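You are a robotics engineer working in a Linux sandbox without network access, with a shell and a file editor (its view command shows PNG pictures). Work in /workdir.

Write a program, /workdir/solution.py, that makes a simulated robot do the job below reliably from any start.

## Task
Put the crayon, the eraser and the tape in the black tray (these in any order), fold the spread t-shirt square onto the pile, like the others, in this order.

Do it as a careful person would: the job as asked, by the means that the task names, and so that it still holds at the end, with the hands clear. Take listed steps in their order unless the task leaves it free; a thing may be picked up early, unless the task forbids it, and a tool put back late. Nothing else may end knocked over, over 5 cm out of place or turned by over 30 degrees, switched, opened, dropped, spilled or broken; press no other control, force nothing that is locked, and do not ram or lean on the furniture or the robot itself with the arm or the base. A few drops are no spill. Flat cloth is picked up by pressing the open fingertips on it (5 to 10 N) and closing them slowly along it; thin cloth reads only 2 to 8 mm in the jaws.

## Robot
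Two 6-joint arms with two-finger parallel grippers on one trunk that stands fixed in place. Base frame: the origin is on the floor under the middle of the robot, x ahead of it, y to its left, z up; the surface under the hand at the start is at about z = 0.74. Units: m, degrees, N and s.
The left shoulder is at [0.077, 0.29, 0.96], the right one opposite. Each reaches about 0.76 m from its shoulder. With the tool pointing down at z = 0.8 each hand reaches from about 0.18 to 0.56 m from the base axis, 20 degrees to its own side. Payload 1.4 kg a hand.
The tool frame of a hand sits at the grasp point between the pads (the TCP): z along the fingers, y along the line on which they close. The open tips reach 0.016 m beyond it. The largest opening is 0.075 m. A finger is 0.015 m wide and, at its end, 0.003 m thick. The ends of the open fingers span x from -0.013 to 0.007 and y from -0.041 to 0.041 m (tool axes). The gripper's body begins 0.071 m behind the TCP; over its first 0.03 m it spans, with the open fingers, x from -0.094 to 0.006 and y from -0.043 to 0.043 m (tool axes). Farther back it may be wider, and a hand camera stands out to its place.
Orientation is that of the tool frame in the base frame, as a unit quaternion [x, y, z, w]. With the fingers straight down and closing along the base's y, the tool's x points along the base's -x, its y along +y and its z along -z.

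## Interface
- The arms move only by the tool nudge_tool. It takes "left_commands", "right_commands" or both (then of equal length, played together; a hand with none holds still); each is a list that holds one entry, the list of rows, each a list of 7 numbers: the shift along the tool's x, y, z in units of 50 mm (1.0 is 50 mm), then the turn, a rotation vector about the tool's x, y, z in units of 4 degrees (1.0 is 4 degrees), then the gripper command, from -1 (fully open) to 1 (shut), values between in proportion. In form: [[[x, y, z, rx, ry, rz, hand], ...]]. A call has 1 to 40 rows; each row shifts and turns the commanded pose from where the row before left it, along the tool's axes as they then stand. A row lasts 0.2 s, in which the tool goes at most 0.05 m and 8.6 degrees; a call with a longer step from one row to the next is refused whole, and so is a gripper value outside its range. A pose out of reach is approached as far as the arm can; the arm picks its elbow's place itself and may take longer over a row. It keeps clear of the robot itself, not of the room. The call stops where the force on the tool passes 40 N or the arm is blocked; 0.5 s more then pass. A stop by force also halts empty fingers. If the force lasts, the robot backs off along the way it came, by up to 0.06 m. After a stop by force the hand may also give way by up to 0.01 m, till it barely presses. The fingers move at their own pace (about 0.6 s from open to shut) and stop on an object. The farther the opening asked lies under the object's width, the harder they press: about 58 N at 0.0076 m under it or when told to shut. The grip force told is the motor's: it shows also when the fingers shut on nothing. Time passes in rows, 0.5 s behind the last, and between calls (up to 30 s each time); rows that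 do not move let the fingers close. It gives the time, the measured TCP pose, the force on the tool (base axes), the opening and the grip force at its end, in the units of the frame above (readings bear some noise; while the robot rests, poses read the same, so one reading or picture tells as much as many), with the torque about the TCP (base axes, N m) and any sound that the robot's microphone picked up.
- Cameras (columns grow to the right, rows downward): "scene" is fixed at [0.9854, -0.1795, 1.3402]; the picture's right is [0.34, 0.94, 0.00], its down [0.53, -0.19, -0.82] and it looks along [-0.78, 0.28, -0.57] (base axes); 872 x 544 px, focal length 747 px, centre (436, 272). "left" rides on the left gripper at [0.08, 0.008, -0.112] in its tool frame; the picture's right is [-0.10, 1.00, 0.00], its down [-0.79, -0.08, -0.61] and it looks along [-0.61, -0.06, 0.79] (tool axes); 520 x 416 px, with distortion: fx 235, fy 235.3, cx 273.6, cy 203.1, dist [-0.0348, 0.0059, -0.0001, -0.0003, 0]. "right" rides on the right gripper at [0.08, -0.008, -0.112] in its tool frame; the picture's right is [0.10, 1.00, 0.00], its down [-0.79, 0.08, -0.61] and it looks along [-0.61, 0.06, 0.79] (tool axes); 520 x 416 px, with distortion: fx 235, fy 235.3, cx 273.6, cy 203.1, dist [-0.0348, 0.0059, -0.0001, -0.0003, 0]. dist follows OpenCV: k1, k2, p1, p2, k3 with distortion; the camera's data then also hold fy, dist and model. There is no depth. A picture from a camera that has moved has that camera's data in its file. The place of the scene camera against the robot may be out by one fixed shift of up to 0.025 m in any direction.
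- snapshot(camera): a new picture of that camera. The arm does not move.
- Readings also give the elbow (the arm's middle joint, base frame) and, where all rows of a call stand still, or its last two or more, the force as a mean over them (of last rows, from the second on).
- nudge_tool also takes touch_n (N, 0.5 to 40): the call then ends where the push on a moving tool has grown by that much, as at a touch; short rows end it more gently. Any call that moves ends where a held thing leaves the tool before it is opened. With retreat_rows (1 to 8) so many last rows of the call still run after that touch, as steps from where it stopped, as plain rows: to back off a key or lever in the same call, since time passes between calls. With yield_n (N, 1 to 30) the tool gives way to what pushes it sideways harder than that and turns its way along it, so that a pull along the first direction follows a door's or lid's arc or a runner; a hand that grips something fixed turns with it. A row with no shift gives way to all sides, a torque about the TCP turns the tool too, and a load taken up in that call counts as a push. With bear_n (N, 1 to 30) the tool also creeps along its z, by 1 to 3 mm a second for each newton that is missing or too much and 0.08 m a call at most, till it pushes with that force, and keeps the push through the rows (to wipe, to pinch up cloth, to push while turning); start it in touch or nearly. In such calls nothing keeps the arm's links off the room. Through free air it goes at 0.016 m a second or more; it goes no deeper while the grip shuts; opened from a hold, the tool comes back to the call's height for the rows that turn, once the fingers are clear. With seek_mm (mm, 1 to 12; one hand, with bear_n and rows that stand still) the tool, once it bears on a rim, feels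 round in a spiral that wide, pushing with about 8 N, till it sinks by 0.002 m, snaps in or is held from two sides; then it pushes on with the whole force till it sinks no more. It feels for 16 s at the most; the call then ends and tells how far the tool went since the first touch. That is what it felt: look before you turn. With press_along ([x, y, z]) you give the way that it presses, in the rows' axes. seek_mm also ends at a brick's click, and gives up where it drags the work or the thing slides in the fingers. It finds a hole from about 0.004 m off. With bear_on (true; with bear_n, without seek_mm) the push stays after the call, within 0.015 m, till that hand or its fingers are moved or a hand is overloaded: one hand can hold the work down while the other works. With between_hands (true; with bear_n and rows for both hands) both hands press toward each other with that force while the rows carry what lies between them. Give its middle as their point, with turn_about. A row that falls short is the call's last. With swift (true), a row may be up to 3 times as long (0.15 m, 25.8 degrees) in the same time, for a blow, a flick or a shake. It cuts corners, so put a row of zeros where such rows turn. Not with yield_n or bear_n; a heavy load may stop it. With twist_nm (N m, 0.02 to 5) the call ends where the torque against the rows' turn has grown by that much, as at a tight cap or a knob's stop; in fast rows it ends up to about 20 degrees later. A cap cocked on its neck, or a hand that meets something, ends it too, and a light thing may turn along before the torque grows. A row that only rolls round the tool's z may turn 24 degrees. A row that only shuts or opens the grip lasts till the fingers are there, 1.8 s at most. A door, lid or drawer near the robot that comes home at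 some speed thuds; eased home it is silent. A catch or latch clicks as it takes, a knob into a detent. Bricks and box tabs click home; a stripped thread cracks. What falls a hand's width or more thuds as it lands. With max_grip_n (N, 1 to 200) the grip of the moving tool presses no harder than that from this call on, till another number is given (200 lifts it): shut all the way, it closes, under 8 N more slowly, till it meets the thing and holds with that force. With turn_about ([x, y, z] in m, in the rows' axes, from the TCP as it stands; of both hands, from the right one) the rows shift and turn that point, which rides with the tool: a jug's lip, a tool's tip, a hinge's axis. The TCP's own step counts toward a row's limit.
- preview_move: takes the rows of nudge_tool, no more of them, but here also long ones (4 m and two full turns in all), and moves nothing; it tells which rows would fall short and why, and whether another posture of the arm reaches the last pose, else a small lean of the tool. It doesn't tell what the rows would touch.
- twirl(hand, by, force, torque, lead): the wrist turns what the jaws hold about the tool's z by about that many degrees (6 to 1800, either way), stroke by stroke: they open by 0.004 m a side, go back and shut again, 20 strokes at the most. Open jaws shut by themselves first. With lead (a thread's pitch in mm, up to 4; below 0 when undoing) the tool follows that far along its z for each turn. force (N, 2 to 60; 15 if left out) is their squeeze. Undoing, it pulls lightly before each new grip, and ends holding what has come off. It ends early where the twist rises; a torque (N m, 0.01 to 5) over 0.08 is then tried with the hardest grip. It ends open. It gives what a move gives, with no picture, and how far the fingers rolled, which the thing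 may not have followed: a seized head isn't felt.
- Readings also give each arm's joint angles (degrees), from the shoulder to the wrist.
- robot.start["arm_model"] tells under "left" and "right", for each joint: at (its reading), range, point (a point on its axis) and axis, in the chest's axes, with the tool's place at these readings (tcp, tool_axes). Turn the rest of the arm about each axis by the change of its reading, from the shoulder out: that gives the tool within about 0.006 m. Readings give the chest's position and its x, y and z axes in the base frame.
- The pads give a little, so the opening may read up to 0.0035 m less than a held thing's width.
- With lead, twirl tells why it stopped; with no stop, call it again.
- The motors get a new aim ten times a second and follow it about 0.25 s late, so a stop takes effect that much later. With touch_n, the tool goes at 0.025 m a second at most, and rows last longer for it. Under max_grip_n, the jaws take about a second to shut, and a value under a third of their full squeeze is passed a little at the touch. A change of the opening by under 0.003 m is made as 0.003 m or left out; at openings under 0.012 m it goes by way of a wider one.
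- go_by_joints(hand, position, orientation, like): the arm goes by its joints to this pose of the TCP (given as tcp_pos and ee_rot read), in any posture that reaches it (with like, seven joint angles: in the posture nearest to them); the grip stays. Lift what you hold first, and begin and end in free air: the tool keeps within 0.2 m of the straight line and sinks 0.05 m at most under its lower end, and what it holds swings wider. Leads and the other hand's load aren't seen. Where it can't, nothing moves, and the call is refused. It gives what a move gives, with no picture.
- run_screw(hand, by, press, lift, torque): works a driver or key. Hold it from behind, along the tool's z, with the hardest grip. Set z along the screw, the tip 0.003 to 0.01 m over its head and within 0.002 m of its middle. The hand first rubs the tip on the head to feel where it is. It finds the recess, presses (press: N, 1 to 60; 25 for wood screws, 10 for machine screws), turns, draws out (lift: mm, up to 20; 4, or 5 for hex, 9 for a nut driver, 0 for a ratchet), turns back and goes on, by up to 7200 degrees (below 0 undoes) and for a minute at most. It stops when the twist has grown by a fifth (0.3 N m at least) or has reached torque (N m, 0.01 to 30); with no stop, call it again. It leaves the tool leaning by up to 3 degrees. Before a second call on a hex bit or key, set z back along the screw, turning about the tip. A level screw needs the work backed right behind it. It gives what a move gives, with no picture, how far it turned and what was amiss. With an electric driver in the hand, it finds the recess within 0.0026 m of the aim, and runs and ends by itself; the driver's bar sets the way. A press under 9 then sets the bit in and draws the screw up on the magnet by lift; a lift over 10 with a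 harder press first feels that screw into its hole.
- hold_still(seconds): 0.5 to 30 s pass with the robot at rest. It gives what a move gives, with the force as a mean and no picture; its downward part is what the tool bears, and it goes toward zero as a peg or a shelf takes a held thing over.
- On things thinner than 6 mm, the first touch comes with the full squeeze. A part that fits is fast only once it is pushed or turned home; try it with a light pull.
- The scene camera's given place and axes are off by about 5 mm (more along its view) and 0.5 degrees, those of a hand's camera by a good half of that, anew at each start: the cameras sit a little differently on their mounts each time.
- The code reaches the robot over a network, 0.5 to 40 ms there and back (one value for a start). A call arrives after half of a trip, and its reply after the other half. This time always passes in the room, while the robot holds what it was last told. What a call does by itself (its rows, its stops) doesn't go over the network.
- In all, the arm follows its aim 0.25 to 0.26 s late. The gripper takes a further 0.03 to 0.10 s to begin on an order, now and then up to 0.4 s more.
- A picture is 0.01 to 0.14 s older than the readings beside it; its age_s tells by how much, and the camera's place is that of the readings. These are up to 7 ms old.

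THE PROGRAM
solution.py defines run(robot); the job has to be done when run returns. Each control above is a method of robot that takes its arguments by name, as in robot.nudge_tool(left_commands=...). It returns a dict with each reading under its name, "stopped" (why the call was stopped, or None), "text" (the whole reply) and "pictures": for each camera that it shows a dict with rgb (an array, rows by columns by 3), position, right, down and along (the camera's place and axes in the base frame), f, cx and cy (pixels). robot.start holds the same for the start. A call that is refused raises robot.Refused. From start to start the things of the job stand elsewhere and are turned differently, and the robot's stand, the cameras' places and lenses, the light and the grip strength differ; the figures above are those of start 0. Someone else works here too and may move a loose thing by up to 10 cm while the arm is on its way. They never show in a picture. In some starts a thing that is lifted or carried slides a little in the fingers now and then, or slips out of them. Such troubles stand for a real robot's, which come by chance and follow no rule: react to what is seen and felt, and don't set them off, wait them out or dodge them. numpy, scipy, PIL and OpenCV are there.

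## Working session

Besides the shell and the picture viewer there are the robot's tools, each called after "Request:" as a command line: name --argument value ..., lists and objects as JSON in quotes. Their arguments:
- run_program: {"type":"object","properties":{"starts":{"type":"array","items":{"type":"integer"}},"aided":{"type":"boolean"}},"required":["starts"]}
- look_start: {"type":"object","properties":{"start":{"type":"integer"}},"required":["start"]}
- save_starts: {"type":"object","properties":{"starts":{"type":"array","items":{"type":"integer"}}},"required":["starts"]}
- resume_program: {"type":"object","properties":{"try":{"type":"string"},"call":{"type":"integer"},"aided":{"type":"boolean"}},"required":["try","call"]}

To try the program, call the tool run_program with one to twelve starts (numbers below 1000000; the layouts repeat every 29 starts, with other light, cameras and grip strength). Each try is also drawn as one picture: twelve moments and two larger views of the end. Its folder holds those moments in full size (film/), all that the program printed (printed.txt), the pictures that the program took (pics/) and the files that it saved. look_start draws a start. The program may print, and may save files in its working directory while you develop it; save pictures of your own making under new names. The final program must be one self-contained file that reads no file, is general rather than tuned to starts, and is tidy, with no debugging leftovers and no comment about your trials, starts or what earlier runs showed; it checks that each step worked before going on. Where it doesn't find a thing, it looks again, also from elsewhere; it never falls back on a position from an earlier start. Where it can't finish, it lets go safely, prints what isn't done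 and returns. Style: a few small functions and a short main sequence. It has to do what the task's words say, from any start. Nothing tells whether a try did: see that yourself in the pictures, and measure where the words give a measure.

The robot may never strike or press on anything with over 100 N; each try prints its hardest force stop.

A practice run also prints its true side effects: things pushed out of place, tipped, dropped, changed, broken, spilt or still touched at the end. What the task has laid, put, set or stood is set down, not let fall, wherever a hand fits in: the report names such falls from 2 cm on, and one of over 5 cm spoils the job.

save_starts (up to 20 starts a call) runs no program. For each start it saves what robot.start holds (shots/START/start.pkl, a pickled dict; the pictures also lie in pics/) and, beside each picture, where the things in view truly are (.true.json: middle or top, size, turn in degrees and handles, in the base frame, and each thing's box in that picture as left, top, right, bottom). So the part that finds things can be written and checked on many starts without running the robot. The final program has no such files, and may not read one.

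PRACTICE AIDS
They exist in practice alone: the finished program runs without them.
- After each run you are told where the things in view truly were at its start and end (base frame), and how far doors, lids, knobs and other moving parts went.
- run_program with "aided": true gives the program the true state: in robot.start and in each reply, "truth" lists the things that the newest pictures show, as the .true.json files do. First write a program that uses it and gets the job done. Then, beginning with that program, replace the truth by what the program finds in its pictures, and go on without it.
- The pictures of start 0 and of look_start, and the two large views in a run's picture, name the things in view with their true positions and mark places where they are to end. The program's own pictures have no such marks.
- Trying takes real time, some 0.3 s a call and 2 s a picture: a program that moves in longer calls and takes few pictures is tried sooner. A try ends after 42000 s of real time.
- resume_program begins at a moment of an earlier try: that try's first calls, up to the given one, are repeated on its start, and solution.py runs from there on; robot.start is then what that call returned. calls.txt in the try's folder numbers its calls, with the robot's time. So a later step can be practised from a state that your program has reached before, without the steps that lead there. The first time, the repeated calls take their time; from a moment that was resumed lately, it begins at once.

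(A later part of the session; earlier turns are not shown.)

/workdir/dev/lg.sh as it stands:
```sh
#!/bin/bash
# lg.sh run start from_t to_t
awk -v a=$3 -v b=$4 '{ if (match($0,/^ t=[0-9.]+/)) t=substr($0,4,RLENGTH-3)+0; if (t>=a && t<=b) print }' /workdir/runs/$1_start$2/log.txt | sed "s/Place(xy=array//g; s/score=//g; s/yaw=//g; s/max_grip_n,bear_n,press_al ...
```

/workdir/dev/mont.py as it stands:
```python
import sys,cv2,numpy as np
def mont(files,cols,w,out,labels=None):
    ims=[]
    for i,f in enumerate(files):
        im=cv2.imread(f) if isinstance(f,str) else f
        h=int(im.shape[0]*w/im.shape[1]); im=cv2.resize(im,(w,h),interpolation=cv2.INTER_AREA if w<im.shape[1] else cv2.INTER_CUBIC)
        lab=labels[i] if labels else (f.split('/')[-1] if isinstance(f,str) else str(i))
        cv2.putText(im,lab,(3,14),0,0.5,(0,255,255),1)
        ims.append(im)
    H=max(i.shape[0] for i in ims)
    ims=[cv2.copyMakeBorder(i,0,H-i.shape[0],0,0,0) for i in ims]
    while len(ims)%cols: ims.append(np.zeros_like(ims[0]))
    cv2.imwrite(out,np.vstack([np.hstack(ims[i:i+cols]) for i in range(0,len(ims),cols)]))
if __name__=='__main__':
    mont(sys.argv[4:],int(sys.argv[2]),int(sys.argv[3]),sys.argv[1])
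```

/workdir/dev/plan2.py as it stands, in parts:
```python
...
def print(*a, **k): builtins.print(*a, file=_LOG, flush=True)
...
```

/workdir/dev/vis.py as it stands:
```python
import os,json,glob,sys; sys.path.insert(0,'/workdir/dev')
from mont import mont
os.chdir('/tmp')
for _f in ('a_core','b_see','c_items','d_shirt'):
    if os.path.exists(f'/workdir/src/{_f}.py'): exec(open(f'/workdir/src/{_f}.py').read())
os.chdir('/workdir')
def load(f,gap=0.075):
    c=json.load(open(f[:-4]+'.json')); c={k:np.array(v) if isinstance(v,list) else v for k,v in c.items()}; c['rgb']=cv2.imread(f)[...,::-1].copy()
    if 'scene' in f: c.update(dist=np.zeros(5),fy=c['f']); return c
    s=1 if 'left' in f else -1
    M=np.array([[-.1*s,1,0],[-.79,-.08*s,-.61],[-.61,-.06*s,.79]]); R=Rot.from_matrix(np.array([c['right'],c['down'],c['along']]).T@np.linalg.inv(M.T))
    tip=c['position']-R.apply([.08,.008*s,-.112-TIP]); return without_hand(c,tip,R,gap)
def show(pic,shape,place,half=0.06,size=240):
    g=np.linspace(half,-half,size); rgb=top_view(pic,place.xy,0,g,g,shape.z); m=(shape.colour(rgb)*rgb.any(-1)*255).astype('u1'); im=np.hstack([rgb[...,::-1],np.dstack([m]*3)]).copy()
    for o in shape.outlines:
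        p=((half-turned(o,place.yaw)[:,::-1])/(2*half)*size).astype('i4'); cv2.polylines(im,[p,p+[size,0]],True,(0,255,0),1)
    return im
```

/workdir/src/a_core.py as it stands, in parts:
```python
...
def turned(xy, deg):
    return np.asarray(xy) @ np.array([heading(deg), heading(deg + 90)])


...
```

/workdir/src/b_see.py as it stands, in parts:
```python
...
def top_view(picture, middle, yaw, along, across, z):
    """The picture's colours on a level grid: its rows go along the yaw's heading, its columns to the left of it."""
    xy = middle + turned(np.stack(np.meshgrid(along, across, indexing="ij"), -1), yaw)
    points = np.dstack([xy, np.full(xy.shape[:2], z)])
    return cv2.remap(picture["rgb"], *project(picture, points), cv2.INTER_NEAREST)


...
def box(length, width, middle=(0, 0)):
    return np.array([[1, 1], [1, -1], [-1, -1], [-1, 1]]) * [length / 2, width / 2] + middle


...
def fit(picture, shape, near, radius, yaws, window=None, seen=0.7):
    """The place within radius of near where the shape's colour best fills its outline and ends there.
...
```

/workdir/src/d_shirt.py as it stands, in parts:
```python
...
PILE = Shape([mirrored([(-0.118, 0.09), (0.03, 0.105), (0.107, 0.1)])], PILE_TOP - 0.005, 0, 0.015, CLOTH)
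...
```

Request:
run_program --starts '[1,3,7,9,12,14,18,19,20,22,26,28]' --aided true

```text
start 1: the program ran to its end; ended at 132 s after 132 calls; force stops 0; side effects: none; picture: runs/017_start1/film.png
truly, at the start (base frame, m): crayon middle [0.198, 0.061, 0.748], turned -98.0 degrees; black tray top [0.484, 0.238, 0.744], turned -89.0 degrees; eraser middle [0.331, 0.209, 0.748], turned 115.0 degrees; tape middle [0.434, 0.126, 0.749], turned -74.0 degrees; orange t-shirt middle [0.454, -0.17, 0.742], its own corners (two of the hem, then the upper outer ends) [[0.194, 0.012, 0.742], [0.194, -0.352, 0.743], [0.581, -0.445, 0.743], [0.581, 0.104, 0.743]], the middle of its top edge [0.678, -0.17, 0.742], 100% lying open; tray middle [0.484, 0.238, 0.754], turned -89.0 degrees
truly, at the end (base frame, m): crayon middle [0.509, 0.215, 0.752], turned 0.0 degrees; black tray top [0.484, 0.238, 0.744], turned -89.0 degrees; eraser middle [0.517, 0.258, 0.752], turned -177.0 degrees; tape middle [0.445, 0.247, 0.753], turned -33.0 degrees; orange t-shirt middle [0.454, -0.17, 0.742], its own corners (two of the hem, then the upper outer ends) [[0.194, 0.012, 0.742], [0.194, -0.352, 0.743], [0.581, -0.445, 0.743], [0.581, 0.104, 0.743]], the middle of its top edge [0.678, -0.17, 0.742], 100% lying open; folded orange t-shirt middle [0.332, -0.486, 0.771], turned -89.0 degrees; folded orange t-shirt middle [0.329, -0.483, 0.75], turned -91.0 degrees; tray middle [0.484, 0.238, 0.754], turned -89.0 degrees
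FAILED the hem was not found
t 132

start 3: the program ran to its end; ended at 236 s after 201 calls; force stops 2, the hardest at 52 N; side effects: crew pile was pushed out of place; picture: runs/017_start3/film.png
truly, at the start (base frame, m): crayon middle [0.444, 0.253, 0.748], turned -62.0 degrees; black tray top [0.601, 0.337, 0.744], turned -87.0 degrees; eraser middle [0.284, 0.27, 0.748], turned -165.0 degrees; tape middle [0.521, 0.226, 0.749], turned -116.0 degrees; orange t-shirt middle [0.504, -0.07, 0.742], its own corners (two of the hem, then the upper outer ends) [[0.244, 0.112, 0.742], [0.244, -0.252, 0.743], [0.631, -0.345, 0.743], [0.631, 0.204, 0.743]], the middle of its top edge [0.728, -0.07, 0.742], 100% lying open; folded orange t-shirt middle [0.382, -0.386, 0.771], turned -89.0 degrees; folded orange t-shirt middle [0.379, -0.383, 0.75], turned -91.0 degrees; tray middle [0.601, 0.337, 0.754], turned -87.0 degrees
truly, at the end (base frame, m): crayon middle [0.637, 0.324, 0.752], turned 4.0 degrees; black tray top [0.607, 0.338, 0.744], turned -87.0 degrees; eraser middle [0.642, 0.358, 0.752], turned -176.0 degrees; tape middle [0.558, 0.347, 0.753], turned -103.0 degrees; orange t-shirt middle [0.379, -0.327, 0.796], its own corners (two of the hem, then the upper outer ends) [[0.49, -0.243, 0.791], [0.483, -0.439, 0.771], [0.423, -0.327, 0.786], [0.461, -0.346, 0.794]], the middle of its top edge [0.497, -0.321, 0.783], 29% lying open; folded orange t-shirt middle [0.383, -0.331, 0.771], turned -87.0 degrees; folded orange t-shirt middle [0.38, -0.321, 0.75], turned -89.0 degrees
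t 236

start 7: the program ran to its end; ended at 182 s after 154 calls; force stops 1, the hardest at 40 N; side effects: crew pile was pushed out of place; crew tee is still touched; picture: runs/017_start7/film.png
truly, at the start (base frame, m): crayon middle [0.289, 0.051, 0.748], turned -62.0 degrees; black tray top [0.44, 0.189, 0.744], turned -76.0 degrees; eraser middle [0.3, 0.157, 0.748], turned -176.0 degrees; tape middle [0.41, 0.003, 0.749], turned -97.0 degrees; orange t-shirt middle [0.454, -0.22, 0.742], its own corners (two of the hem, then the upper outer ends) [[0.194, -0.038, 0.742], [0.194, -0.402, 0.743], [0.581, -0.495, 0.743], [0.581, 0.054, 0.743]], the middle of its top edge [0.678, -0.22, 0.742], 100% lying open; tray middle [0.44, 0.189, 0.754], turned -76.0 degrees; folded orange t-shirt middle [0.332, -0.536, 0.771], turned -89.0 degrees; folded orange t-shirt middle [0.329, -0.533, 0.75], turned -91.0 degrees
truly, at the end (base frame, m): crayon middle [0.47, 0.173, 0.752], turned 14.0 degrees; black tray top [0.44, 0.189, 0.744], turned -76.0 degrees; eraser middle [0.472, 0.215, 0.752], turned -165.0 degrees; tape middle [0.403, 0.191, 0.753], turned -28.0 degrees; orange t-shirt middle [0.469, -0.443, 0.935], its own corners (two of the hem, then the upper outer ends) [[0.431, -0.441, 0.804], [0.46, -0.501, 0.799], [0.465, -0.436, 0.896], [0.487, -0.489, 0.867]], the middle of its top edge [0.513, -0.486, 0.843], 10% lying open; folded orange t-shirt middle [0.331, -0.446, 0.771], turned -88.0 degrees; folded orange t-shirt middle [0.33, -0.502, 0.75], turned -90.0 degrees
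FAILED the t-shirt was lost on the way
t 182

start 9: the program ran to its end; ended at 193 s after 161 calls; force stops 0; side effects: none; picture: runs/017_start9/film.png
truly, at the start (base frame, m): crayon middle [0.402, 0.01, 0.748], turned -95.0 degrees; black tray top [0.565, 0.18, 0.744], turned -104.0 degrees; eraser middle [0.344, 0.108, 0.748], turned -92.0 degrees; tape middle [0.472, 0.018, 0.749], turned -65.0 degrees; orange t-shirt middle [0.554, -0.22, 0.742], its own corners (two of the hem, then the upper outer ends) [[0.294, -0.038, 0.742], [0.294, -0.402, 0.743], [0.681, -0.495, 0.743], [0.681, 0.054, 0.743]], the middle of its top edge [0.778, -0.22, 0.742], 100% lying open; tray middle [0.565, 0.18, 0.754], turned -104.0 degrees
truly, at the end (base frame, m): crayon middle [0.587, 0.166, 0.752], turned -13.0 degrees; black tray top [0.566, 0.182, 0.744], turned -103.0 degrees; eraser middle [0.606, 0.204, 0.752], turned -11.0 degrees; tape middle [0.53, 0.204, 0.753], turned -45.0 degrees; orange t-shirt middle [0.42, -0.524, 0.792], its own corners (two of the hem, then the upper outer ends) [[0.543, -0.439, 0.786], [0.5, -0.591, 0.792], [0.481, -0.574, 0.799], [0.504, -0.549, 0.792]], the middle of its top edge [0.546, -0.508, 0.783], 30% lying open; folded orange t-shirt middle [0.448, -0.531, 0.771], turned -91.0 degrees; folded orange t-shirt middle [0.446, -0.529, 0.75], turned -93.0 degrees; tray middle [0.566, 0.182, 0.754], turned -103.0 degrees
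t 193

start 12: the program ran to its end; ended at 221 s after 232 calls; force stops 0; side effects: none; picture: runs/017_start12/film.png
truly, at the start (base frame, m): crayon middle [0.376, -0.001, 0.748], turned -108.0 degrees; black tray top [0.54, 0.136, 0.744], turned -105.0 degrees; eraser middle [0.307, -0.046, 0.748], turned 179.0 degrees; tape middle [0.448, -0.011, 0.749], turned -74.0 degrees; orange t-shirt middle [0.504, -0.27, 0.742], its own corners (two of the hem, then the upper outer ends) [[0.244, -0.088, 0.742], [0.244, -0.452, 0.743], [0.631, -0.545, 0.743], [0.631, 0.004, 0.743]], the middle of its top edge [0.728, -0.27, 0.742], 100% lying open; tray middle [0.54, 0.136, 0.754], turned -105.0 degrees
truly, at the end (base frame, m): crayon middle [0.376, -0.001, 0.748], turned -108.0 degrees; black tray top [0.548, 0.143, 0.744], turned -102.0 degrees; eraser middle [0.307, -0.046, 0.748], turned 179.0 degrees; tape middle [0.577, 0.071, 0.763], turned -11.0 degrees; orange t-shirt middle [0.504, -0.27, 0.742], its own corners (two of the hem, then the upper outer ends) [[0.244, -0.088, 0.742], [0.244, -0.452, 0.743], [0.631, -0.545, 0.743], [0.631, 0.004, 0.743]], the middle of its top edge [0.728, -0.27, 0.742], 100% lying open; folded orange t-shirt middle [0.382, -0.586, 0.771], turned -89.0 degrees; folded orange t-shirt middle [0.379, -0.583, 0.75], turned -91.0 degrees; tray middle [0.548, 0.143, 0.754], turned -102.0 degrees
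FAILED the tape was not found
t 220

start 14: the program ran to its end; ended at 211 s after 166 calls; force stops 0; side effects: none; picture: runs/017_start14/film.png
truly, at the start (base frame, m): crayon middle [0.32, 0.197, 0.748], turned -114.0 degrees; black tray top [0.581, 0.304, 0.744], turned -93.0 degrees; eraser middle [0.433, 0.162, 0.748], turned -102.0 degrees; tape middle [0.493, 0.16, 0.749], turned -88.0 degrees; orange t-shirt middle [0.504, -0.12, 0.742], its own corners (two of the hem, then the upper outer ends) [[0.244, 0.062, 0.742], [0.244, -0.302, 0.743], [0.631, -0.395, 0.743], [0.631, 0.154, 0.743]], the middle of its top edge [0.728, -0.12, 0.742], 100% lying open; tray middle [0.581, 0.304, 0.754], turned -93.0 degrees
truly, at the end (base frame, m): crayon middle [0.605, 0.288, 0.752], turned 179.0 degrees; black tray top [0.581, 0.304, 0.744], turned -93.0 degrees; eraser middle [0.62, 0.323, 0.752], turned -2.0 degrees; tape middle [0.54, 0.313, 0.753], turned -76.0 degrees; orange t-shirt middle [0.364, -0.431, 0.795], its own corners (two of the hem, then the upper outer ends) [[0.481, -0.411, 0.791], [0.446, -0.522, 0.805], [0.408, -0.443, 0.787], [0.43, -0.472, 0.787]], the middle of its top edge [0.486, -0.41, 0.795], 28% lying open; folded orange t-shirt middle [0.383, -0.427, 0.771], turned -90.0 degrees; folded orange t-shirt middle [0.378, -0.432, 0.75], turned -91.0 degrees
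t 211

start 18: the program ran to its end; ended at 234 s after 223 calls; force stops 2, the hardest at 40 N; side effects: none; picture: runs/017_start18/film.png
truly, at the start (base frame, m): crayon middle [0.716, 0.148, 0.748], turned -14.0 degrees; black tray top [0.516, 0.253, 0.744], turned -113.0 degrees; eraser middle [0.419, 0.084, 0.748], turned -135.0 degrees; tape middle [0.527, 0.08, 0.749], turned -84.0 degrees; orange t-shirt middle [0.554, -0.17, 0.742], its own corners (two of the hem, then the upper outer ends) [[0.294, 0.012, 0.742], [0.294, -0.352, 0.743], [0.681, -0.445, 0.743], [0.681, 0.104, 0.743]], the middle of its top edge [0.778, -0.17, 0.742], 100% lying open; tray middle [0.516, 0.253, 0.754], turned -113.0 degrees
truly, at the end (base frame, m): crayon middle [0.667, 0.089, 0.748], turned -22.0 degrees; black tray top [0.438, 0.253, 0.744], turned -120.0 degrees; eraser middle [0.478, 0.257, 0.752], turned 151.0 degrees; tape middle [0.411, 0.28, 0.753], turned -74.0 degrees; orange t-shirt middle [0.554, -0.171, 0.742], its own corners (two of the hem, then the upper outer ends) [[0.294, 0.012, 0.742], [0.294, -0.353, 0.743], [0.681, -0.445, 0.742], [0.662, 0.081, 0.756]], the middle of its top edge [0.778, -0.17, 0.742], 100% lying open; folded orange t-shirt middle [0.432, -0.486, 0.771], turned -89.0 degrees; tray middle [0.438, 0.253, 0.754], turned -120.0 degrees; folded orange t-shirt middle [0.429, -0.483, 0.75], turned -91.0 degrees
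FAILED crayon could not be put in the tray
t 234

start 19: the program ran to its end; ended at 197 s after 166 calls; force stops 0; side effects: none; picture: runs/017_start19/film.png
truly, at the start (base frame, m): crayon middle [0.331, 0.155, 0.748], turned 166.0 degrees; black tray top [0.623, 0.246, 0.744], turned -93.0 degrees; eraser middle [0.418, 0.144, 0.748], turned -91.0 degrees; tape middle [0.485, 0.173, 0.749], turned -95.0 degrees; orange t-shirt middle [0.504, -0.12, 0.742], its own corners (two of the hem, then the upper outer ends) [[0.244, 0.062, 0.742], [0.244, -0.302, 0.743], [0.631, -0.395, 0.743], [0.631, 0.154, 0.743]], the middle of its top edge [0.728, -0.12, 0.742], 100% lying open; tray middle [0.623, 0.246, 0.754], turned -93.0 degrees
truly, at the end (base frame, m): crayon middle [0.65, 0.22, 0.752], turned 176.0 degrees; black tray top [0.627, 0.245, 0.744], turned -93.0 degrees; eraser middle [0.655, 0.265, 0.752], turned -4.0 degrees; tape middle [0.576, 0.258, 0.753], turned -78.0 degrees; orange t-shirt middle [0.378, -0.432, 0.795], its own corners (two of the hem, then the upper outer ends) [[0.476, -0.38, 0.786], [0.482, -0.539, 0.765], [0.424, -0.436, 0.786], [0.455, -0.442, 0.789]], the middle of its top edge [0.508, -0.428, 0.782], 30% lying open; folded orange t-shirt middle [0.384, -0.43, 0.771], turned -83.0 degrees; folded orange t-shirt middle [0.385, -0.425, 0.75], turned -86.0 degrees
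t 197

start 20: the program ran to its end; ended at 204 s after 171 calls; force stops 0; side effects: none; picture: runs/017_start20/film.png
truly, at the start (base frame, m): crayon middle [0.274, 0.14, 0.748], turned 82.0 degrees; black tray top [0.513, 0.259, 0.744], turned -111.0 degrees; eraser middle [0.347, 0.131, 0.748], turned -61.0 degrees; tape middle [0.259, 0.25, 0.749], turned 102.0 degrees; orange t-shirt middle [0.454, -0.12, 0.742], its own corners (two of the hem, then the upper outer ends) [[0.194, 0.062, 0.742], [0.194, -0.302, 0.743], [0.581, -0.395, 0.743], [0.581, 0.154, 0.743]], the middle of its top edge [0.678, -0.12, 0.742], 100% lying open; tray middle [0.513, 0.259, 0.754], turned -111.0 degrees; folded orange t-shirt middle [0.332, -0.436, 0.771], turned -89.0 degrees; folded orange t-shirt middle [0.329, -0.433, 0.75], turned -91.0 degrees
truly, at the end (base frame, m): crayon middle [0.531, 0.235, 0.752], turned 159.0 degrees; black tray top [0.513, 0.259, 0.744], turned -111.0 degrees; eraser middle [0.553, 0.27, 0.752], turned -21.0 degrees; tape middle [0.483, 0.282, 0.753], turned 99.0 degrees; orange t-shirt middle [0.328, -0.415, 0.797], its own corners (two of the hem, then the upper outer ends) [[0.456, -0.339, 0.783], [0.393, -0.525, 0.792], [0.38, -0.439, 0.788], [0.384, -0.459, 0.799]], the middle of its top edge [0.444, -0.394, 0.786], 28% lying open; folded orange t-shirt middle [0.331, -0.421, 0.771], turned -88.0 degrees; folded orange t-shirt middle [0.329, -0.419, 0.75], turned -90.0 degrees; tray middle [0.513, 0.259, 0.754], turned -111.0 degrees
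t 204

start 22: the program ran to its end; ended at 117 s after 104 calls; force stops 0; side effects: crew tee is still touched; picture: runs/017_start22/film.png
truly, at the start (base frame, m): crayon middle [0.344, 0.019, 0.748], turned 147.0 degrees; black tray top [0.385, 0.151, 0.744], turned -99.0 degrees; eraser middle [0.454, 0.028, 0.748], turned -112.0 degrees; tape middle [0.486, -0.043, 0.749], turned -93.0 degrees; orange t-shirt middle [0.504, -0.27, 0.742], its own corners (two of the hem, then the upper outer ends) [[0.244, -0.088, 0.742], [0.244, -0.452, 0.743], [0.631, -0.545, 0.743], [0.631, 0.004, 0.743]], the middle of its top edge [0.728, -0.27, 0.742], 100% lying open; tray middle [0.385, 0.151, 0.754], turned -99.0 degrees; folded orange t-shirt middle [0.382, -0.586, 0.771], turned -89.0 degrees
truly, at the end (base frame, m): crayon middle [0.406, 0.124, 0.752], turned 172.0 degrees; black tray top [0.385, 0.147, 0.744], turned -98.0 degrees; eraser middle [0.419, 0.162, 0.752], turned -5.0 degrees; tape middle [0.36, 0.164, 0.753], turned -53.0 degrees; orange t-shirt middle [0.285, -0.07, 0.86], its own corners (two of the hem, then the upper outer ends) [[0.199, -0.057, 1.06], [0.182, -0.074, 0.868], [0.23, -0.279, 0.742], [0.244, 0.038, 0.741]], the middle of its top edge [0.441, -0.081, 0.742], 34% lying open; tray middle [0.385, 0.147, 0.754], turned -98.0 degrees
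FAILED the t-shirt was lost on the way
t 117

start 26: the program ran to its end; ended at 194 s after 164 calls; force stops 0; side effects: none; picture: runs/017_start26/film.png
truly, at the start (base frame, m): crayon middle [0.276, 0.189, 0.748], turned -170.0 degrees; black tray top [0.524, 0.296, 0.744], turned -79.0 degrees; eraser middle [0.374, 0.216, 0.748], turned -118.0 degrees; tape middle [0.435, 0.174, 0.749], turned -85.0 degrees; orange t-shirt middle [0.454, -0.07, 0.742], its own corners (two of the hem, then the upper outer ends) [[0.194, 0.112, 0.742], [0.194, -0.252, 0.743], [0.581, -0.345, 0.743], [0.581, 0.204, 0.743]], the middle of its top edge [0.678, -0.07, 0.742], 100% lying open; tray middle [0.524, 0.296, 0.754], turned -79.0 degrees; folded orange t-shirt middle [0.332, -0.386, 0.771], turned -89.0 degrees; folded orange t-shirt middle [0.329, -0.383, 0.75], turned -91.0 degrees
truly, at the end (base frame, m): crayon middle [0.554, 0.287, 0.752], turned -168.0 degrees; black tray top [0.524, 0.296, 0.744], turned -79.0 degrees; eraser middle [0.552, 0.327, 0.752], turned -166.0 degrees; tape middle [0.486, 0.301, 0.753], turned -57.0 degrees; orange t-shirt middle [0.338, -0.388, 0.797], its own corners (two of the hem, then the upper outer ends) [[0.468, -0.328, 0.779], [0.401, -0.465, 0.788], [0.381, -0.428, 0.793], [0.407, -0.442, 0.805]], the middle of its top edge [0.458, -0.386, 0.782], 28% lying open; folded orange t-shirt middle [0.338, -0.387, 0.771], turned -89.0 degrees; folded orange t-shirt middle [0.334, -0.388, 0.75], turned -91.0 degrees; tray middle [0.524, 0.296, 0.754], turned -79.0 degrees
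t 194

start 28: the program ran to its end; ended at 200 s after 166 calls; force stops 1, the hardest at 40 N; side effects: none; picture: runs/017_start28/film.png
truly, at the start (base frame, m): crayon middle [0.349, 0.055, 0.748], turned -115.0 degrees; black tray top [0.608, 0.173, 0.744], turned -91.0 degrees; eraser middle [0.465, 0.046, 0.748], turned -84.0 degrees; tape middle [0.533, 0.052, 0.749], turned -93.0 degrees; orange t-shirt middle [0.504, -0.22, 0.742], its own corners (two of the hem, then the upper outer ends) [[0.244, -0.038, 0.742], [0.244, -0.402, 0.743], [0.631, -0.495, 0.743], [0.631, 0.054, 0.743]], the middle of its top edge [0.728, -0.22, 0.742], 100% lying open; tray middle [0.608, 0.173, 0.754], turned -91.0 degrees
truly, at the end (base frame, m): crayon middle [0.633, 0.151, 0.752], turned 0.0 degrees; black tray top [0.608, 0.173, 0.744], turned -91.0 degrees; eraser middle [0.641, 0.192, 0.752], turned 0.0 degrees; tape middle [0.568, 0.179, 0.753], turned -60.0 degrees; orange t-shirt middle [0.379, -0.499, 0.791], its own corners (two of the hem, then the upper outer ends) [[0.476, -0.474, 0.786], [0.456, -0.583, 0.799], [0.462, -0.602, 0.794], [0.441, -0.493, 0.789]], the middle of its top edge [0.506, -0.452, 0.783], 33% lying open; folded orange t-shirt middle [0.403, -0.503, 0.771], turned -90.0 degrees; folded orange t-shirt middle [0.4, -0.506, 0.75], turned -92.0 degrees; tray middle [0.608, 0.173, 0.754], turned -91.0 degrees
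t 200
```

```bash
cd /workdir; cat > dev/end.py <<'E'
# end.py RUN : top views of the last right-hand picture of each start, with the true pile box
exec(open('/workdir/dev/vis.py').read())
import re,ast
ims=[];lab=[]
for d in sorted(glob.glob(f'runs/{sys.argv[1]}_start*'),key=lambda d:int(d.split('start')[1])):
    L=open(d+'/log.txt').read(); m=re.findall(r"TRUTH laid shirt (.*)",L); p=re.findall(r"TRUTH (?:laid|pushed) pile (\[.*\]) (.*)",L)
    if not m or not p: continue
    t=ast.literal_eval(m[-1]); c=np.array(ast.literal_eval(p[-1][0]))[:2]; yaw=float(p[-1][1])+90
    rel=lambda q:(turned(np.array(q)[...,:2]-c,-yaw)*1000).round().astype(int)
    C=rel(t['corners']); C=C[np.argsort(C[:,0])]; C=np.vstack([C[:2][np.argsort(-C[:2,1])],C[2:][np.argsort(-C[2:,1])]])
    print(d.split('start')[1],'nearL,nearR,farL,farR',C.tolist(),'neck',rel(t['neck']).tolist(),'own',rel(t['own_corners']).tolist(),'top',t['top_z'])
    f=sorted(glob.glob(d+'/pics/*right.png'))[-1]; pic=load(f); q=fit(pic,PILE._replace(z=.797),pic['position'][:2]+[.12,0],.1,[0],None,.3)
    g=np.linspace(.17,-.17,340); im=top_view(pic,q.xy,0,g,g,.797)[...,::-1].copy()
    cv2.polylines(im,[((.17-box(.244,.215)[:,::-1])*1000).astype('i4')],True,(0,255,0),1); ims.append(im); lab.append(d.split('start')[1])
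mont(ims,min(6,len(ims)),320,'dev/m1.png',lab)
E
python3 dev/end.py 017; for s in 3 7 9 14 19 20 22 26 28; do echo "== $s: $(grep ' B$' <(dev/lg.sh 017 $s 0 999 300) | awk '{print $2 substr($0,index($0,"op=")+3,6)}' | tr '\n' ' ')"; dev/lg.sh 017 $s 0 999 170 | awk '/search t-shirt/{f=1} f&&/NOTE/{print p; print} {p=$0}' | grep -v "stops so far: [0-9], the hardest at [0-9]* N$" | grep -B1 NOTE | grep -v '^--' | cut -c1-170 | head -8; done
```

```text
3 nearL,nearR,farL,farR [[-113, 92], [-106, -87], [92, 126], [94, -111]] neck [114, 7] own [[100, 76], [94, -111], [40, 3], [78, -17]] top 0.833
9 nearL,nearR,farL,farR [[-133, 98], [-144, -103], [85, 131], [71, -107]] neck [99, 25] own [[94, 93], [54, -59], [34, -42], [56, -18]] top 0.812
14 nearL,nearR,farL,farR [[-126, 95], [-120, -107], [97, 101], [72, -115]] neck [103, 17] own [[98, 16], [65, -94], [25, -15], [47, -44]] top 0.837
19 nearL,nearR,farL,farR [[-102, 109], [-118, -90], [108, 113], [84, -120]] neck [123, -12] own [[96, 38], [84, -120], [38, -11], [68, -21]] top 0.821
20 nearL,nearR,farL,farR [[-102, 100], [-109, -98], [113, 114], [105, -79]] neck [113, 22] own [[127, 77], [57, -107], [48, -21], [50, -41]] top 0.826
26 nearL,nearR,farL,farR [[-95, 101], [-116, -93], [118, 109], [104, -87]] neck [120, -1] own [[131, 57], [62, -79], [41, -41], [68, -56]] top 0.823
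28 nearL,nearR,farL,farR [[-140, 109], [-134, -110], [97, 124], [77, -118]] neck [105, 50] own [[73, 30], [52, -79], [58, -99], [37, 11]] top 0.813
== 3: l0.0039 r0.0023 l0.0057 r0.0055 
 t=181.5 r n=5 tip=[ 0.3835 -0.548 0.8118] err=[-1.1 -0.5 59.8] F=[2.5, -3.1, 4.5] op=0.075 gf=0.1 
 NOTE stops so far: 1, the hardest at 52 N | stopped in row 5 (right hand): the force on the tool passed its limit at 52 N (the readings are from after the stop); the com
 t=228.1 r n=8 tip=[ 0.3776 -0.1983 0.7487] err=[-6.4 60.2 -6.3] F=[-0.8, 0.3, 0.4] op=0.0747 gf=0.0 
 NOTE stops so far: 2, the hardest at 52 N | stopped in row 5 (right hand): the force on the tool passed its limit at 40 N (the readings are from after the stop); the com
== 7: l0.0039 r0.0032 l0.006  r0.0072 
 t=142.5 r n=15 tip=[ 0.345 -0.6785 0.7529] err=[ 9. -231.5 -2.1] F=[2.9, -4.6, 1.7] op=0.0748 gf=0.0 
 NOTE the right forearm leant on something, up to 12 N | stops so far: 1 | stopped in row 5 (right hand): the arm was blocked (forearm on something outside); the commande
 t=144.2 r n=6 tip=[ 0.3361 -0.4381 0.8332] err=[0.1 3.9 2.2] F=[4.1, -2.9, -0.9] op=0.0748 gf=0.1 
 NOTE the right forearm leant on something, up to 7 N | stops so far: 1
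 t=146.4 r n=2 tip=[ 0.3425 -0.5141 0.833 ] err=[-2.2 3.8 2. ] F=[-3.4, 3.4, -0.4] op=0.0748 gf=0.0 
 NOTE stops so far: 1
 t=148.6 r n=2 tip=[ 0.3407 -0.5855 0.8313] err=[-2. 2.4 0.3] F=[-2.6, 4.2, -0.5] op=0.0748 gf=0.1 
 NOTE stops so far: 1
== 9: l0.0035 r0.0031 l0.0066 r0.0059 
== 14: l0.0037 r0.0033 l0.0067 r0.0059 
 t=152.8 r n=5 tip=[ 0.3901 -0.5885 0.7556] err=[-1.1 4.9 3.6] F=[-5.1, 9.0, 3.2] op=0.0751 gf=0.0 
 NOTE the right forearm leant on something, up to 10 N
 t=155.3 r n=10 tip=[ 0.3958 -0.4615 0.7472] err=[ 9.8 -14.5 -7.8] F=[-1.4, -0.9, 1.1] op=0.0751 gf=0.0 
 NOTE the right forearm leant on something, up to 12 N
== 19: l0.0033 r0.0027 l0.0045 r0.0057 
 t=146.7 r n=10 tip=[ 0.3987 -0.4503 0.7528] err=[-1.3 -3.3 -2.2] F=[-1.2, 2.2, 0.3] op=0.0744 gf=0.1 
 NOTE the right forearm leant on something, up to 8 N
== 20: l0.0038 r0.003  l0.0053 r0.0057 
 t=155.4 r n=10 tip=[ 0.3166 -0.4502 0.7533] err=[-1.4 -3.2 -1.7] F=[-2.1, 3.1, 1.4] op=0.0745 gf=0.1 
 NOTE the right forearm leant on something, up to 4 N
== 22: l0.003  r0.0327 
 t=114.3 r n=5 tip=[ 0.6332 -0.1705 0.7472] err=[-0.7 0.5 -0.5] F=[-2.8, -1.2, 1.6] op=0.0327 gf=0.1 B
 NOTE right hand out of reach, approached as far as the arm can: row 1 (row 1: the arm would meet the robot's body; short by 0.0 m and 0.0 degrees)
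== 26: l0.0032 r0.0028 l0.006  r0.0052 
 t=144.4 r n=5 tip=[ 0.3405 -0.5438 0.7539] err=[ 1.9 -0.3 1.9] F=[-1.7, 1.0, 3.3] op=0.075 gf=0.0 
 NOTE the right forearm leant on something, up to 6 N
 t=146.5 r n=8 tip=[ 0.3385 -0.4482 0.7547] err=[ 2.5 -1.2 -0.3] F=[-2.0, 2.3, 1.2] op=0.075 gf=0.1 
 NOTE the right forearm leant on something, up to 9 N
== 28: l0.0036 r0.0032 l0.0065 r0.0043 
 t=148.1 r n=13 tip=[ 0.4066 -0.4783 0.7476] err=[ 24.6 -31.3 -7.4] F=[-3.3, 1.6, 0.7] op=0.0751 gf=0.0 
 NOTE stops so far: 1, the hardest at 40 N | stopped in row 13 (right hand): the force on the tool passed its limit at 40 N (the readings are from after the stop); the co
```

View /workdir/dev/m1.png

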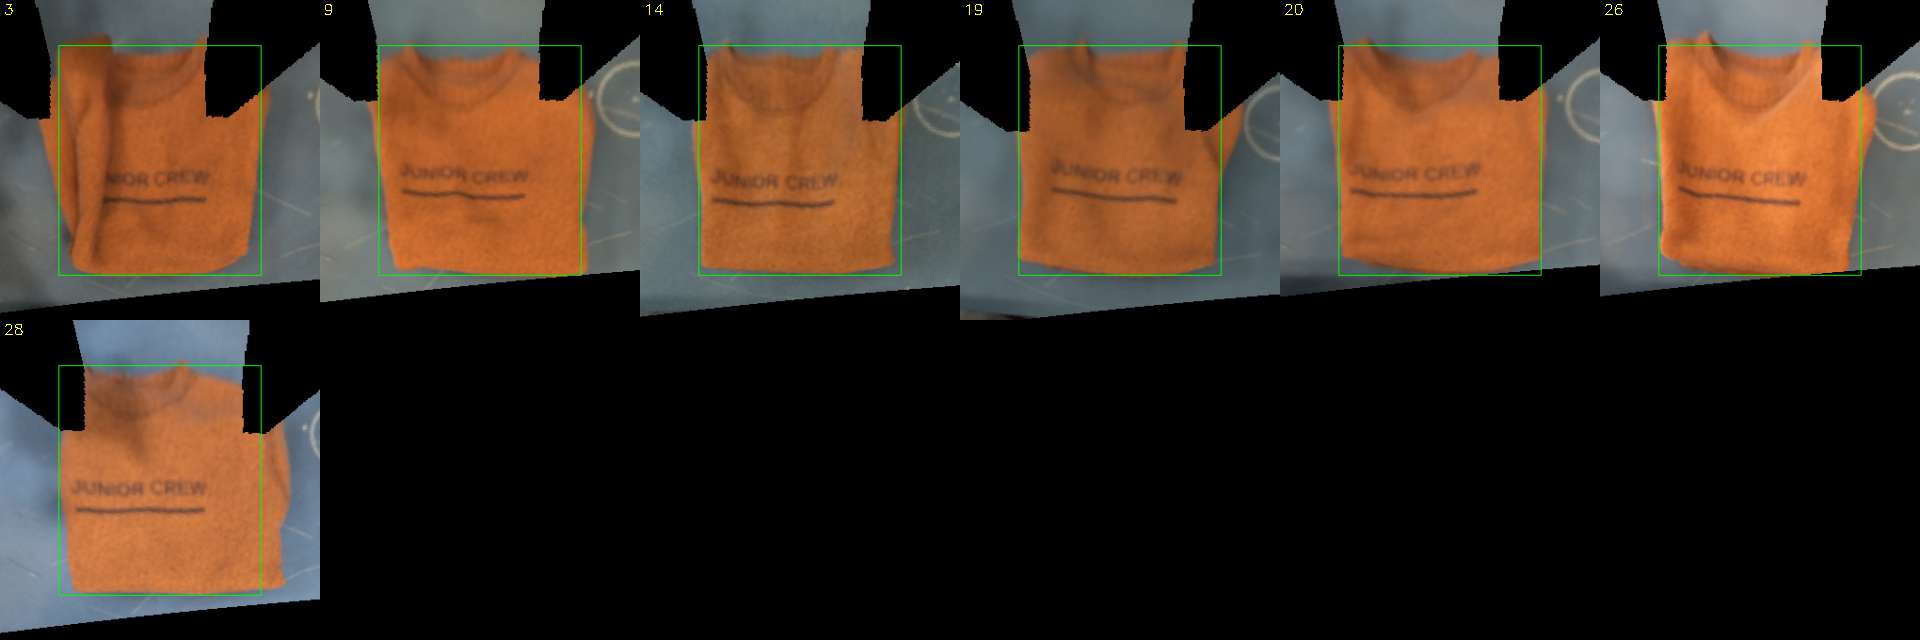

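```bash
cd /workdir; ls; ls runs; cat dev/mk.sh; cat src/a_core.py
```

```text
__pycache__
dev
log.txt
pics
runs
shots
solution.py
src
start0
003_start28
004_start28
005_start20
005_start28
005_start9
006_start28
007_start28
008_start14
008_start2
008_start20
008_start24
008_start25
008_start26
009_start14
009_start2
009_start20
009_start23
009_start24
009_start25
009_start26
009_start28
009_start3
009_start6
009_start7
009_start9
010_start14
011_start28
012_start1
012_start12
012_start17
012_start18
012_start2
012_start22
013_start1
013_start12
013_start18
013_start2
013_start22
013_start25
014_start1
015_start1
015_start18
015_start19
015_start2
015_start25
015_start3
016_start14
016_start2
016_start20
016_start24
016_start27
016_start3
017_start1
017_start12
017_start14
017_start18
017_start19
017_start20
017_start22
017_start26
017_start28
017_start3
017_start7
017_start9
#!/bin/bash
cd /workdir; cat src/a_core.py src/b_see.py src/c_items.py src/d_shirt.py src/y_dev.py src/z_$1.py > solution.py; python3 -m py_compile solution.py && echo built
"""Puts the crayon, the eraser and the tape in the black tray, then folds the t-shirt onto its pile."""
import re
from collections import namedtuple

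import cv2
import numpy as np
from scipy.spatial.transform import Rotation as Rot, Slerp

TABLE = 0.74
TIP = 0.012                                   # from the TCP to the middle of the fingertips
OPEN = 0.075
SHOULDER = {"left": np.array([0.06, 0.30]), "right": np.array([0.06, -0.30])}
BEAM = 0.145                                  # near the table, the hands have to stay ahead of the robot's beam
BOTH = tuple(SHOULDER)
UP = np.array([0.0, 0.0, 1.0])


class Failed(Exception):
    """A step could not be done."""


# ---------------------------------------------------------------- geometry

def heading(deg):
    return np.array([np.cos(np.radians(deg)), np.sin(np.radians(deg))])


def angle_of(v):
    return np.degrees(np.arctan2(v[1], v[0]))


def wrapped(deg, period=360):
    return (deg + period / 2) % period - period / 2


def turned(xy, deg):
    return np.asarray(xy) @ np.array([heading(deg), heading(deg + 90)])


def at(xy, z):
    return np.array([xy[0], xy[1], z])


def tool(yaw=0.0, pitch=0.0, roll=0.0, spin=0.0):
    """Fingers down. Pitch swings the tips along the yaw's heading, roll to its left; spin is about the fingers."""
    down = Rot.from_quat([0, 1, 0, 0]) * Rot.from_euler("z", spin, degrees=True)
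    return Rot.from_euler("ZYX", [yaw, -pitch, roll], degrees=True) * down


def reachable(hand, tip, turns):
    """For each tool orientation: can the arm put its fingertips at tip, with its joints clear of their ends?"""
    axes = turns.as_matrix().reshape(-1, 3, 3)
    x, z = axes[:, :, 0], axes[:, :, 2]
    wrist = tip - (0.1665 + TIP) * z - 0.044 * x
    out = wrist[:, :2] - SHOULDER[hand]
    radius = np.linalg.norm(out, axis=1)
    out = np.c_[out / radius[:, None], np.zeros(len(out))]
    pitch = np.arctan2((z * out).sum(1), z[:, 2]) % (2 * np.pi)
    r, h = radius - 0.02 - 0.074 * np.sin(pitch), wrist[:, 2] - 0.96 - 0.074 * np.cos(pitch)
    bend = np.arccos(np.clip((r * r + h * h - 0.264 ** 2 - 0.2523 ** 2) / (2 * 0.264 * 0.2523), -1, 1))
    upper = np.arctan2(r, h) - np.arctan2(0.2523 * np.sin(bend), 0.264 + 0.2523 * np.cos(bend))
    wrist_pitch = np.degrees(pitch - upper - bend) - 13.8
    level = np.cos(pitch)[:, None] * out - np.sin(pitch)[:, None] * UP
    wrist_roll = np.degrees(np.arctan2((np.cross(level, x) * z).sum(1), (level * x).sum(1)))
    wrist_yaw = np.degrees(np.arcsin(np.clip((np.cross(UP, out) * z).sum(1), -1, 1)))
    return ((bend > np.radians(14)) & (bend < np.radians(155)) & (np.abs(wrist_pitch) < 84)
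            & (np.abs(wrist_yaw) < 80) & (np.abs(wrist_roll) < 114))


def leaned(hand, tip, turn, axis=None, most=90):
    """The orientation, leaned just as far as the arm needs (about the axis, or any level one), or None."""
    if reachable(hand, tip, turn)[0]:
        return turn
    steps = np.arange(-most, most + 1, 1 if axis is not None or most < 30 else 2)
    leans = np.outer(steps, axis) if axis is not None else np.array([[a, b, 0] for a in steps for b in steps])
    turns = Rot.from_rotvec(leans[np.argsort(np.linalg.norm(leans, axis=1))], degrees=True) * turn
    good = np.flatnonzero(reachable(hand, tip, turns))
    return turns[int(good[0])] if len(good) else None


def facing(hand, point, distance, yaw=0.0):
    """The most upright pose, jaws open and camera ahead of the beam, whose fingers point at the point from afar."""
    point = np.maximum(point, [BEAM + 0.1, -1, 0])
    for pitch in range(0, 70, 3):
        tip = point - distance * tool(yaw, pitch).apply(UP)
        if reachable(hand, tip, tool(yaw, pitch))[0]:
            return tip, tool(yaw, pitch), OPEN
    return point + distance * UP, tool(yaw), OPEN


def straight_rows(starts, goals, step):
    """As few equal rows as keep every hand's steps short enough, each leaned into the arm's reach."""
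    count = 1
    for most in (20,) * 4 + (0,) * 20:
        paths, worst = {}, 0
        for hand, (tip1, turn1, gap1) in goals.items():
            tip0, turn0, gap0 = starts[hand]
            between = Slerp([0, 1], Rot.concatenate([turn0, turn1]))
            rows = [starts[hand]]
            for t in np.arange(1, count + 1) / count:
                tip = tip0 + t * (tip1 - tip0)
                turn = leaned(hand, tip, between(t), most=most) or between(t)
                worst = max(worst, np.linalg.norm(tip - rows[-1][0]) / step,
                            np.degrees((turn * rows[-1][1].inv()).magnitude()) / 8.3)
                rows.append((tip, turn, gap0 + t * (gap1 - gap0)))
            paths[hand] = rows[1:]
        if worst <= 1:
            return paths
        count = int(np.ceil(count * (worst if count == 1 else min(worst, 1.25))))


# ---------------------------------------------------------------- moving

class Arms:
    """Both arms, steered by the poses of their fingertips in the base frame."""

    def __init__(self, robot):
        self.robot, self.now = robot, robot.start
        self.aim = {hand: self.pose(hand) for hand in BOTH}
        self.gap = {hand: min(OPEN, self.opening(hand)) for hand in BOTH}

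    def pose(self, hand):
        turn = Rot.from_quat(self.now[hand + "_ee_rot"])
        return np.array(self.now[hand + "_tcp_pos"]) + TIP * turn.apply(UP), turn

    def tip(self, hand):
        return self.pose(hand)[0]

    def opening(self, hand):
        return self.now[hand + "_opening"]

    def look(self, hand):
        """A smoothed picture from the hand's camera, black where the hand hides the view."""
        self.now = self.robot.hold_still(seconds=0.5)
        picture = self.robot.snapshot(camera=hand)["pictures"][hand]
        return without_hand(picture, *self.pose(hand), self.opening(hand))

    def play(self, paths, **options):
        """Runs up to 40 rows of (tip, turn, gap) for each hand. Tells how many of them ran, or None after a stop."""
        commands = {}
        for hand, path in paths.items():
            rows = []
            for tip, turn, gap in path[:40]:
                old_tip, old = self.aim[hand]
                shift = old.inv().apply(tip - old_tip - TIP * (turn.apply(UP) - old.apply(UP)))
                twist = (old.inv() * turn).as_rotvec(degrees=True)
                rows.append([*(shift / 0.05).tolist(), *(twist / 4).tolist(), round(1 - 2 * gap / OPEN, 4)])
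                self.aim[hand], self.gap[hand] = (tip, turn), gap
            commands[hand + "_commands"] = [rows]
        self.now = self.robot.nudge_tool(**commands, **options)
        trace(self, paths, options)  # DEV
        short = re.search(r"out of reach[^\n]*?row (\d+)", self.now["text"])
        for hand in paths:
            if short or self.now["stopped"]:
                self.aim[hand] = self.pose(hand)
            elif np.linalg.norm(self.tip(hand) - self.aim[hand][0]) > 0.005:
                self.aim[hand] = (self.tip(hand), self.aim[hand][1])
        return None if self.now["stopped"] else int(short.group(1)) if short else len(rows)

    def move(self, *keys, step=0.045, **options):
        """Goes straight from key to key, each a {hand: (tip, turn) or (tip, turn, gap)}. False after a stop."""
        for _ in range(4):
            last = {hand: (*self.aim[hand], self.gap[hand]) for hand in keys[0]}
            paths = {hand: [] for hand in last}
            for key in keys:
                goals = {hand: (np.array(tip), leaned(hand, np.array(tip), turn) or turn, (*gap, last[hand][2])[0])
                         for hand, (tip, turn, *gap) in key.items()}
                for hand, rows in straight_rows(last, goals, step).items():
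                    paths[hand] += rows
                    last[hand] = rows[-1]
            done = self.play(paths, **options)
            if done is None:
                return False
            keys = [dict(zip(paths, rows)) for rows in zip(*paths.values())][done:]
            if not keys:
                break
        return True

    def shift(self, hands, by, **options):
        return self.move({hand: (self.aim[hand][0] + by, self.aim[hand][1]) for hand in hands}, **options)

    def lower(self, hand, z):
        """Goes down to that height or onto what is there, and tells how far above it the tips are."""
        goal = (at(self.aim[hand][0], z), self.aim[hand][1])
        for _ in range(5):
            before = self.tip(hand)[2]
            if self.move({hand: goal}, step=0.01, touch_n=8) or not z + 0.005 < self.tip(hand)[2] < before - 0.004:
                break
        return self.tip(hand)[2] - z

    def jaws(self, hands, gap, **options):
        self.play({hand: [(*self.aim[hand], gap)] for hand in hands}, **options)
```

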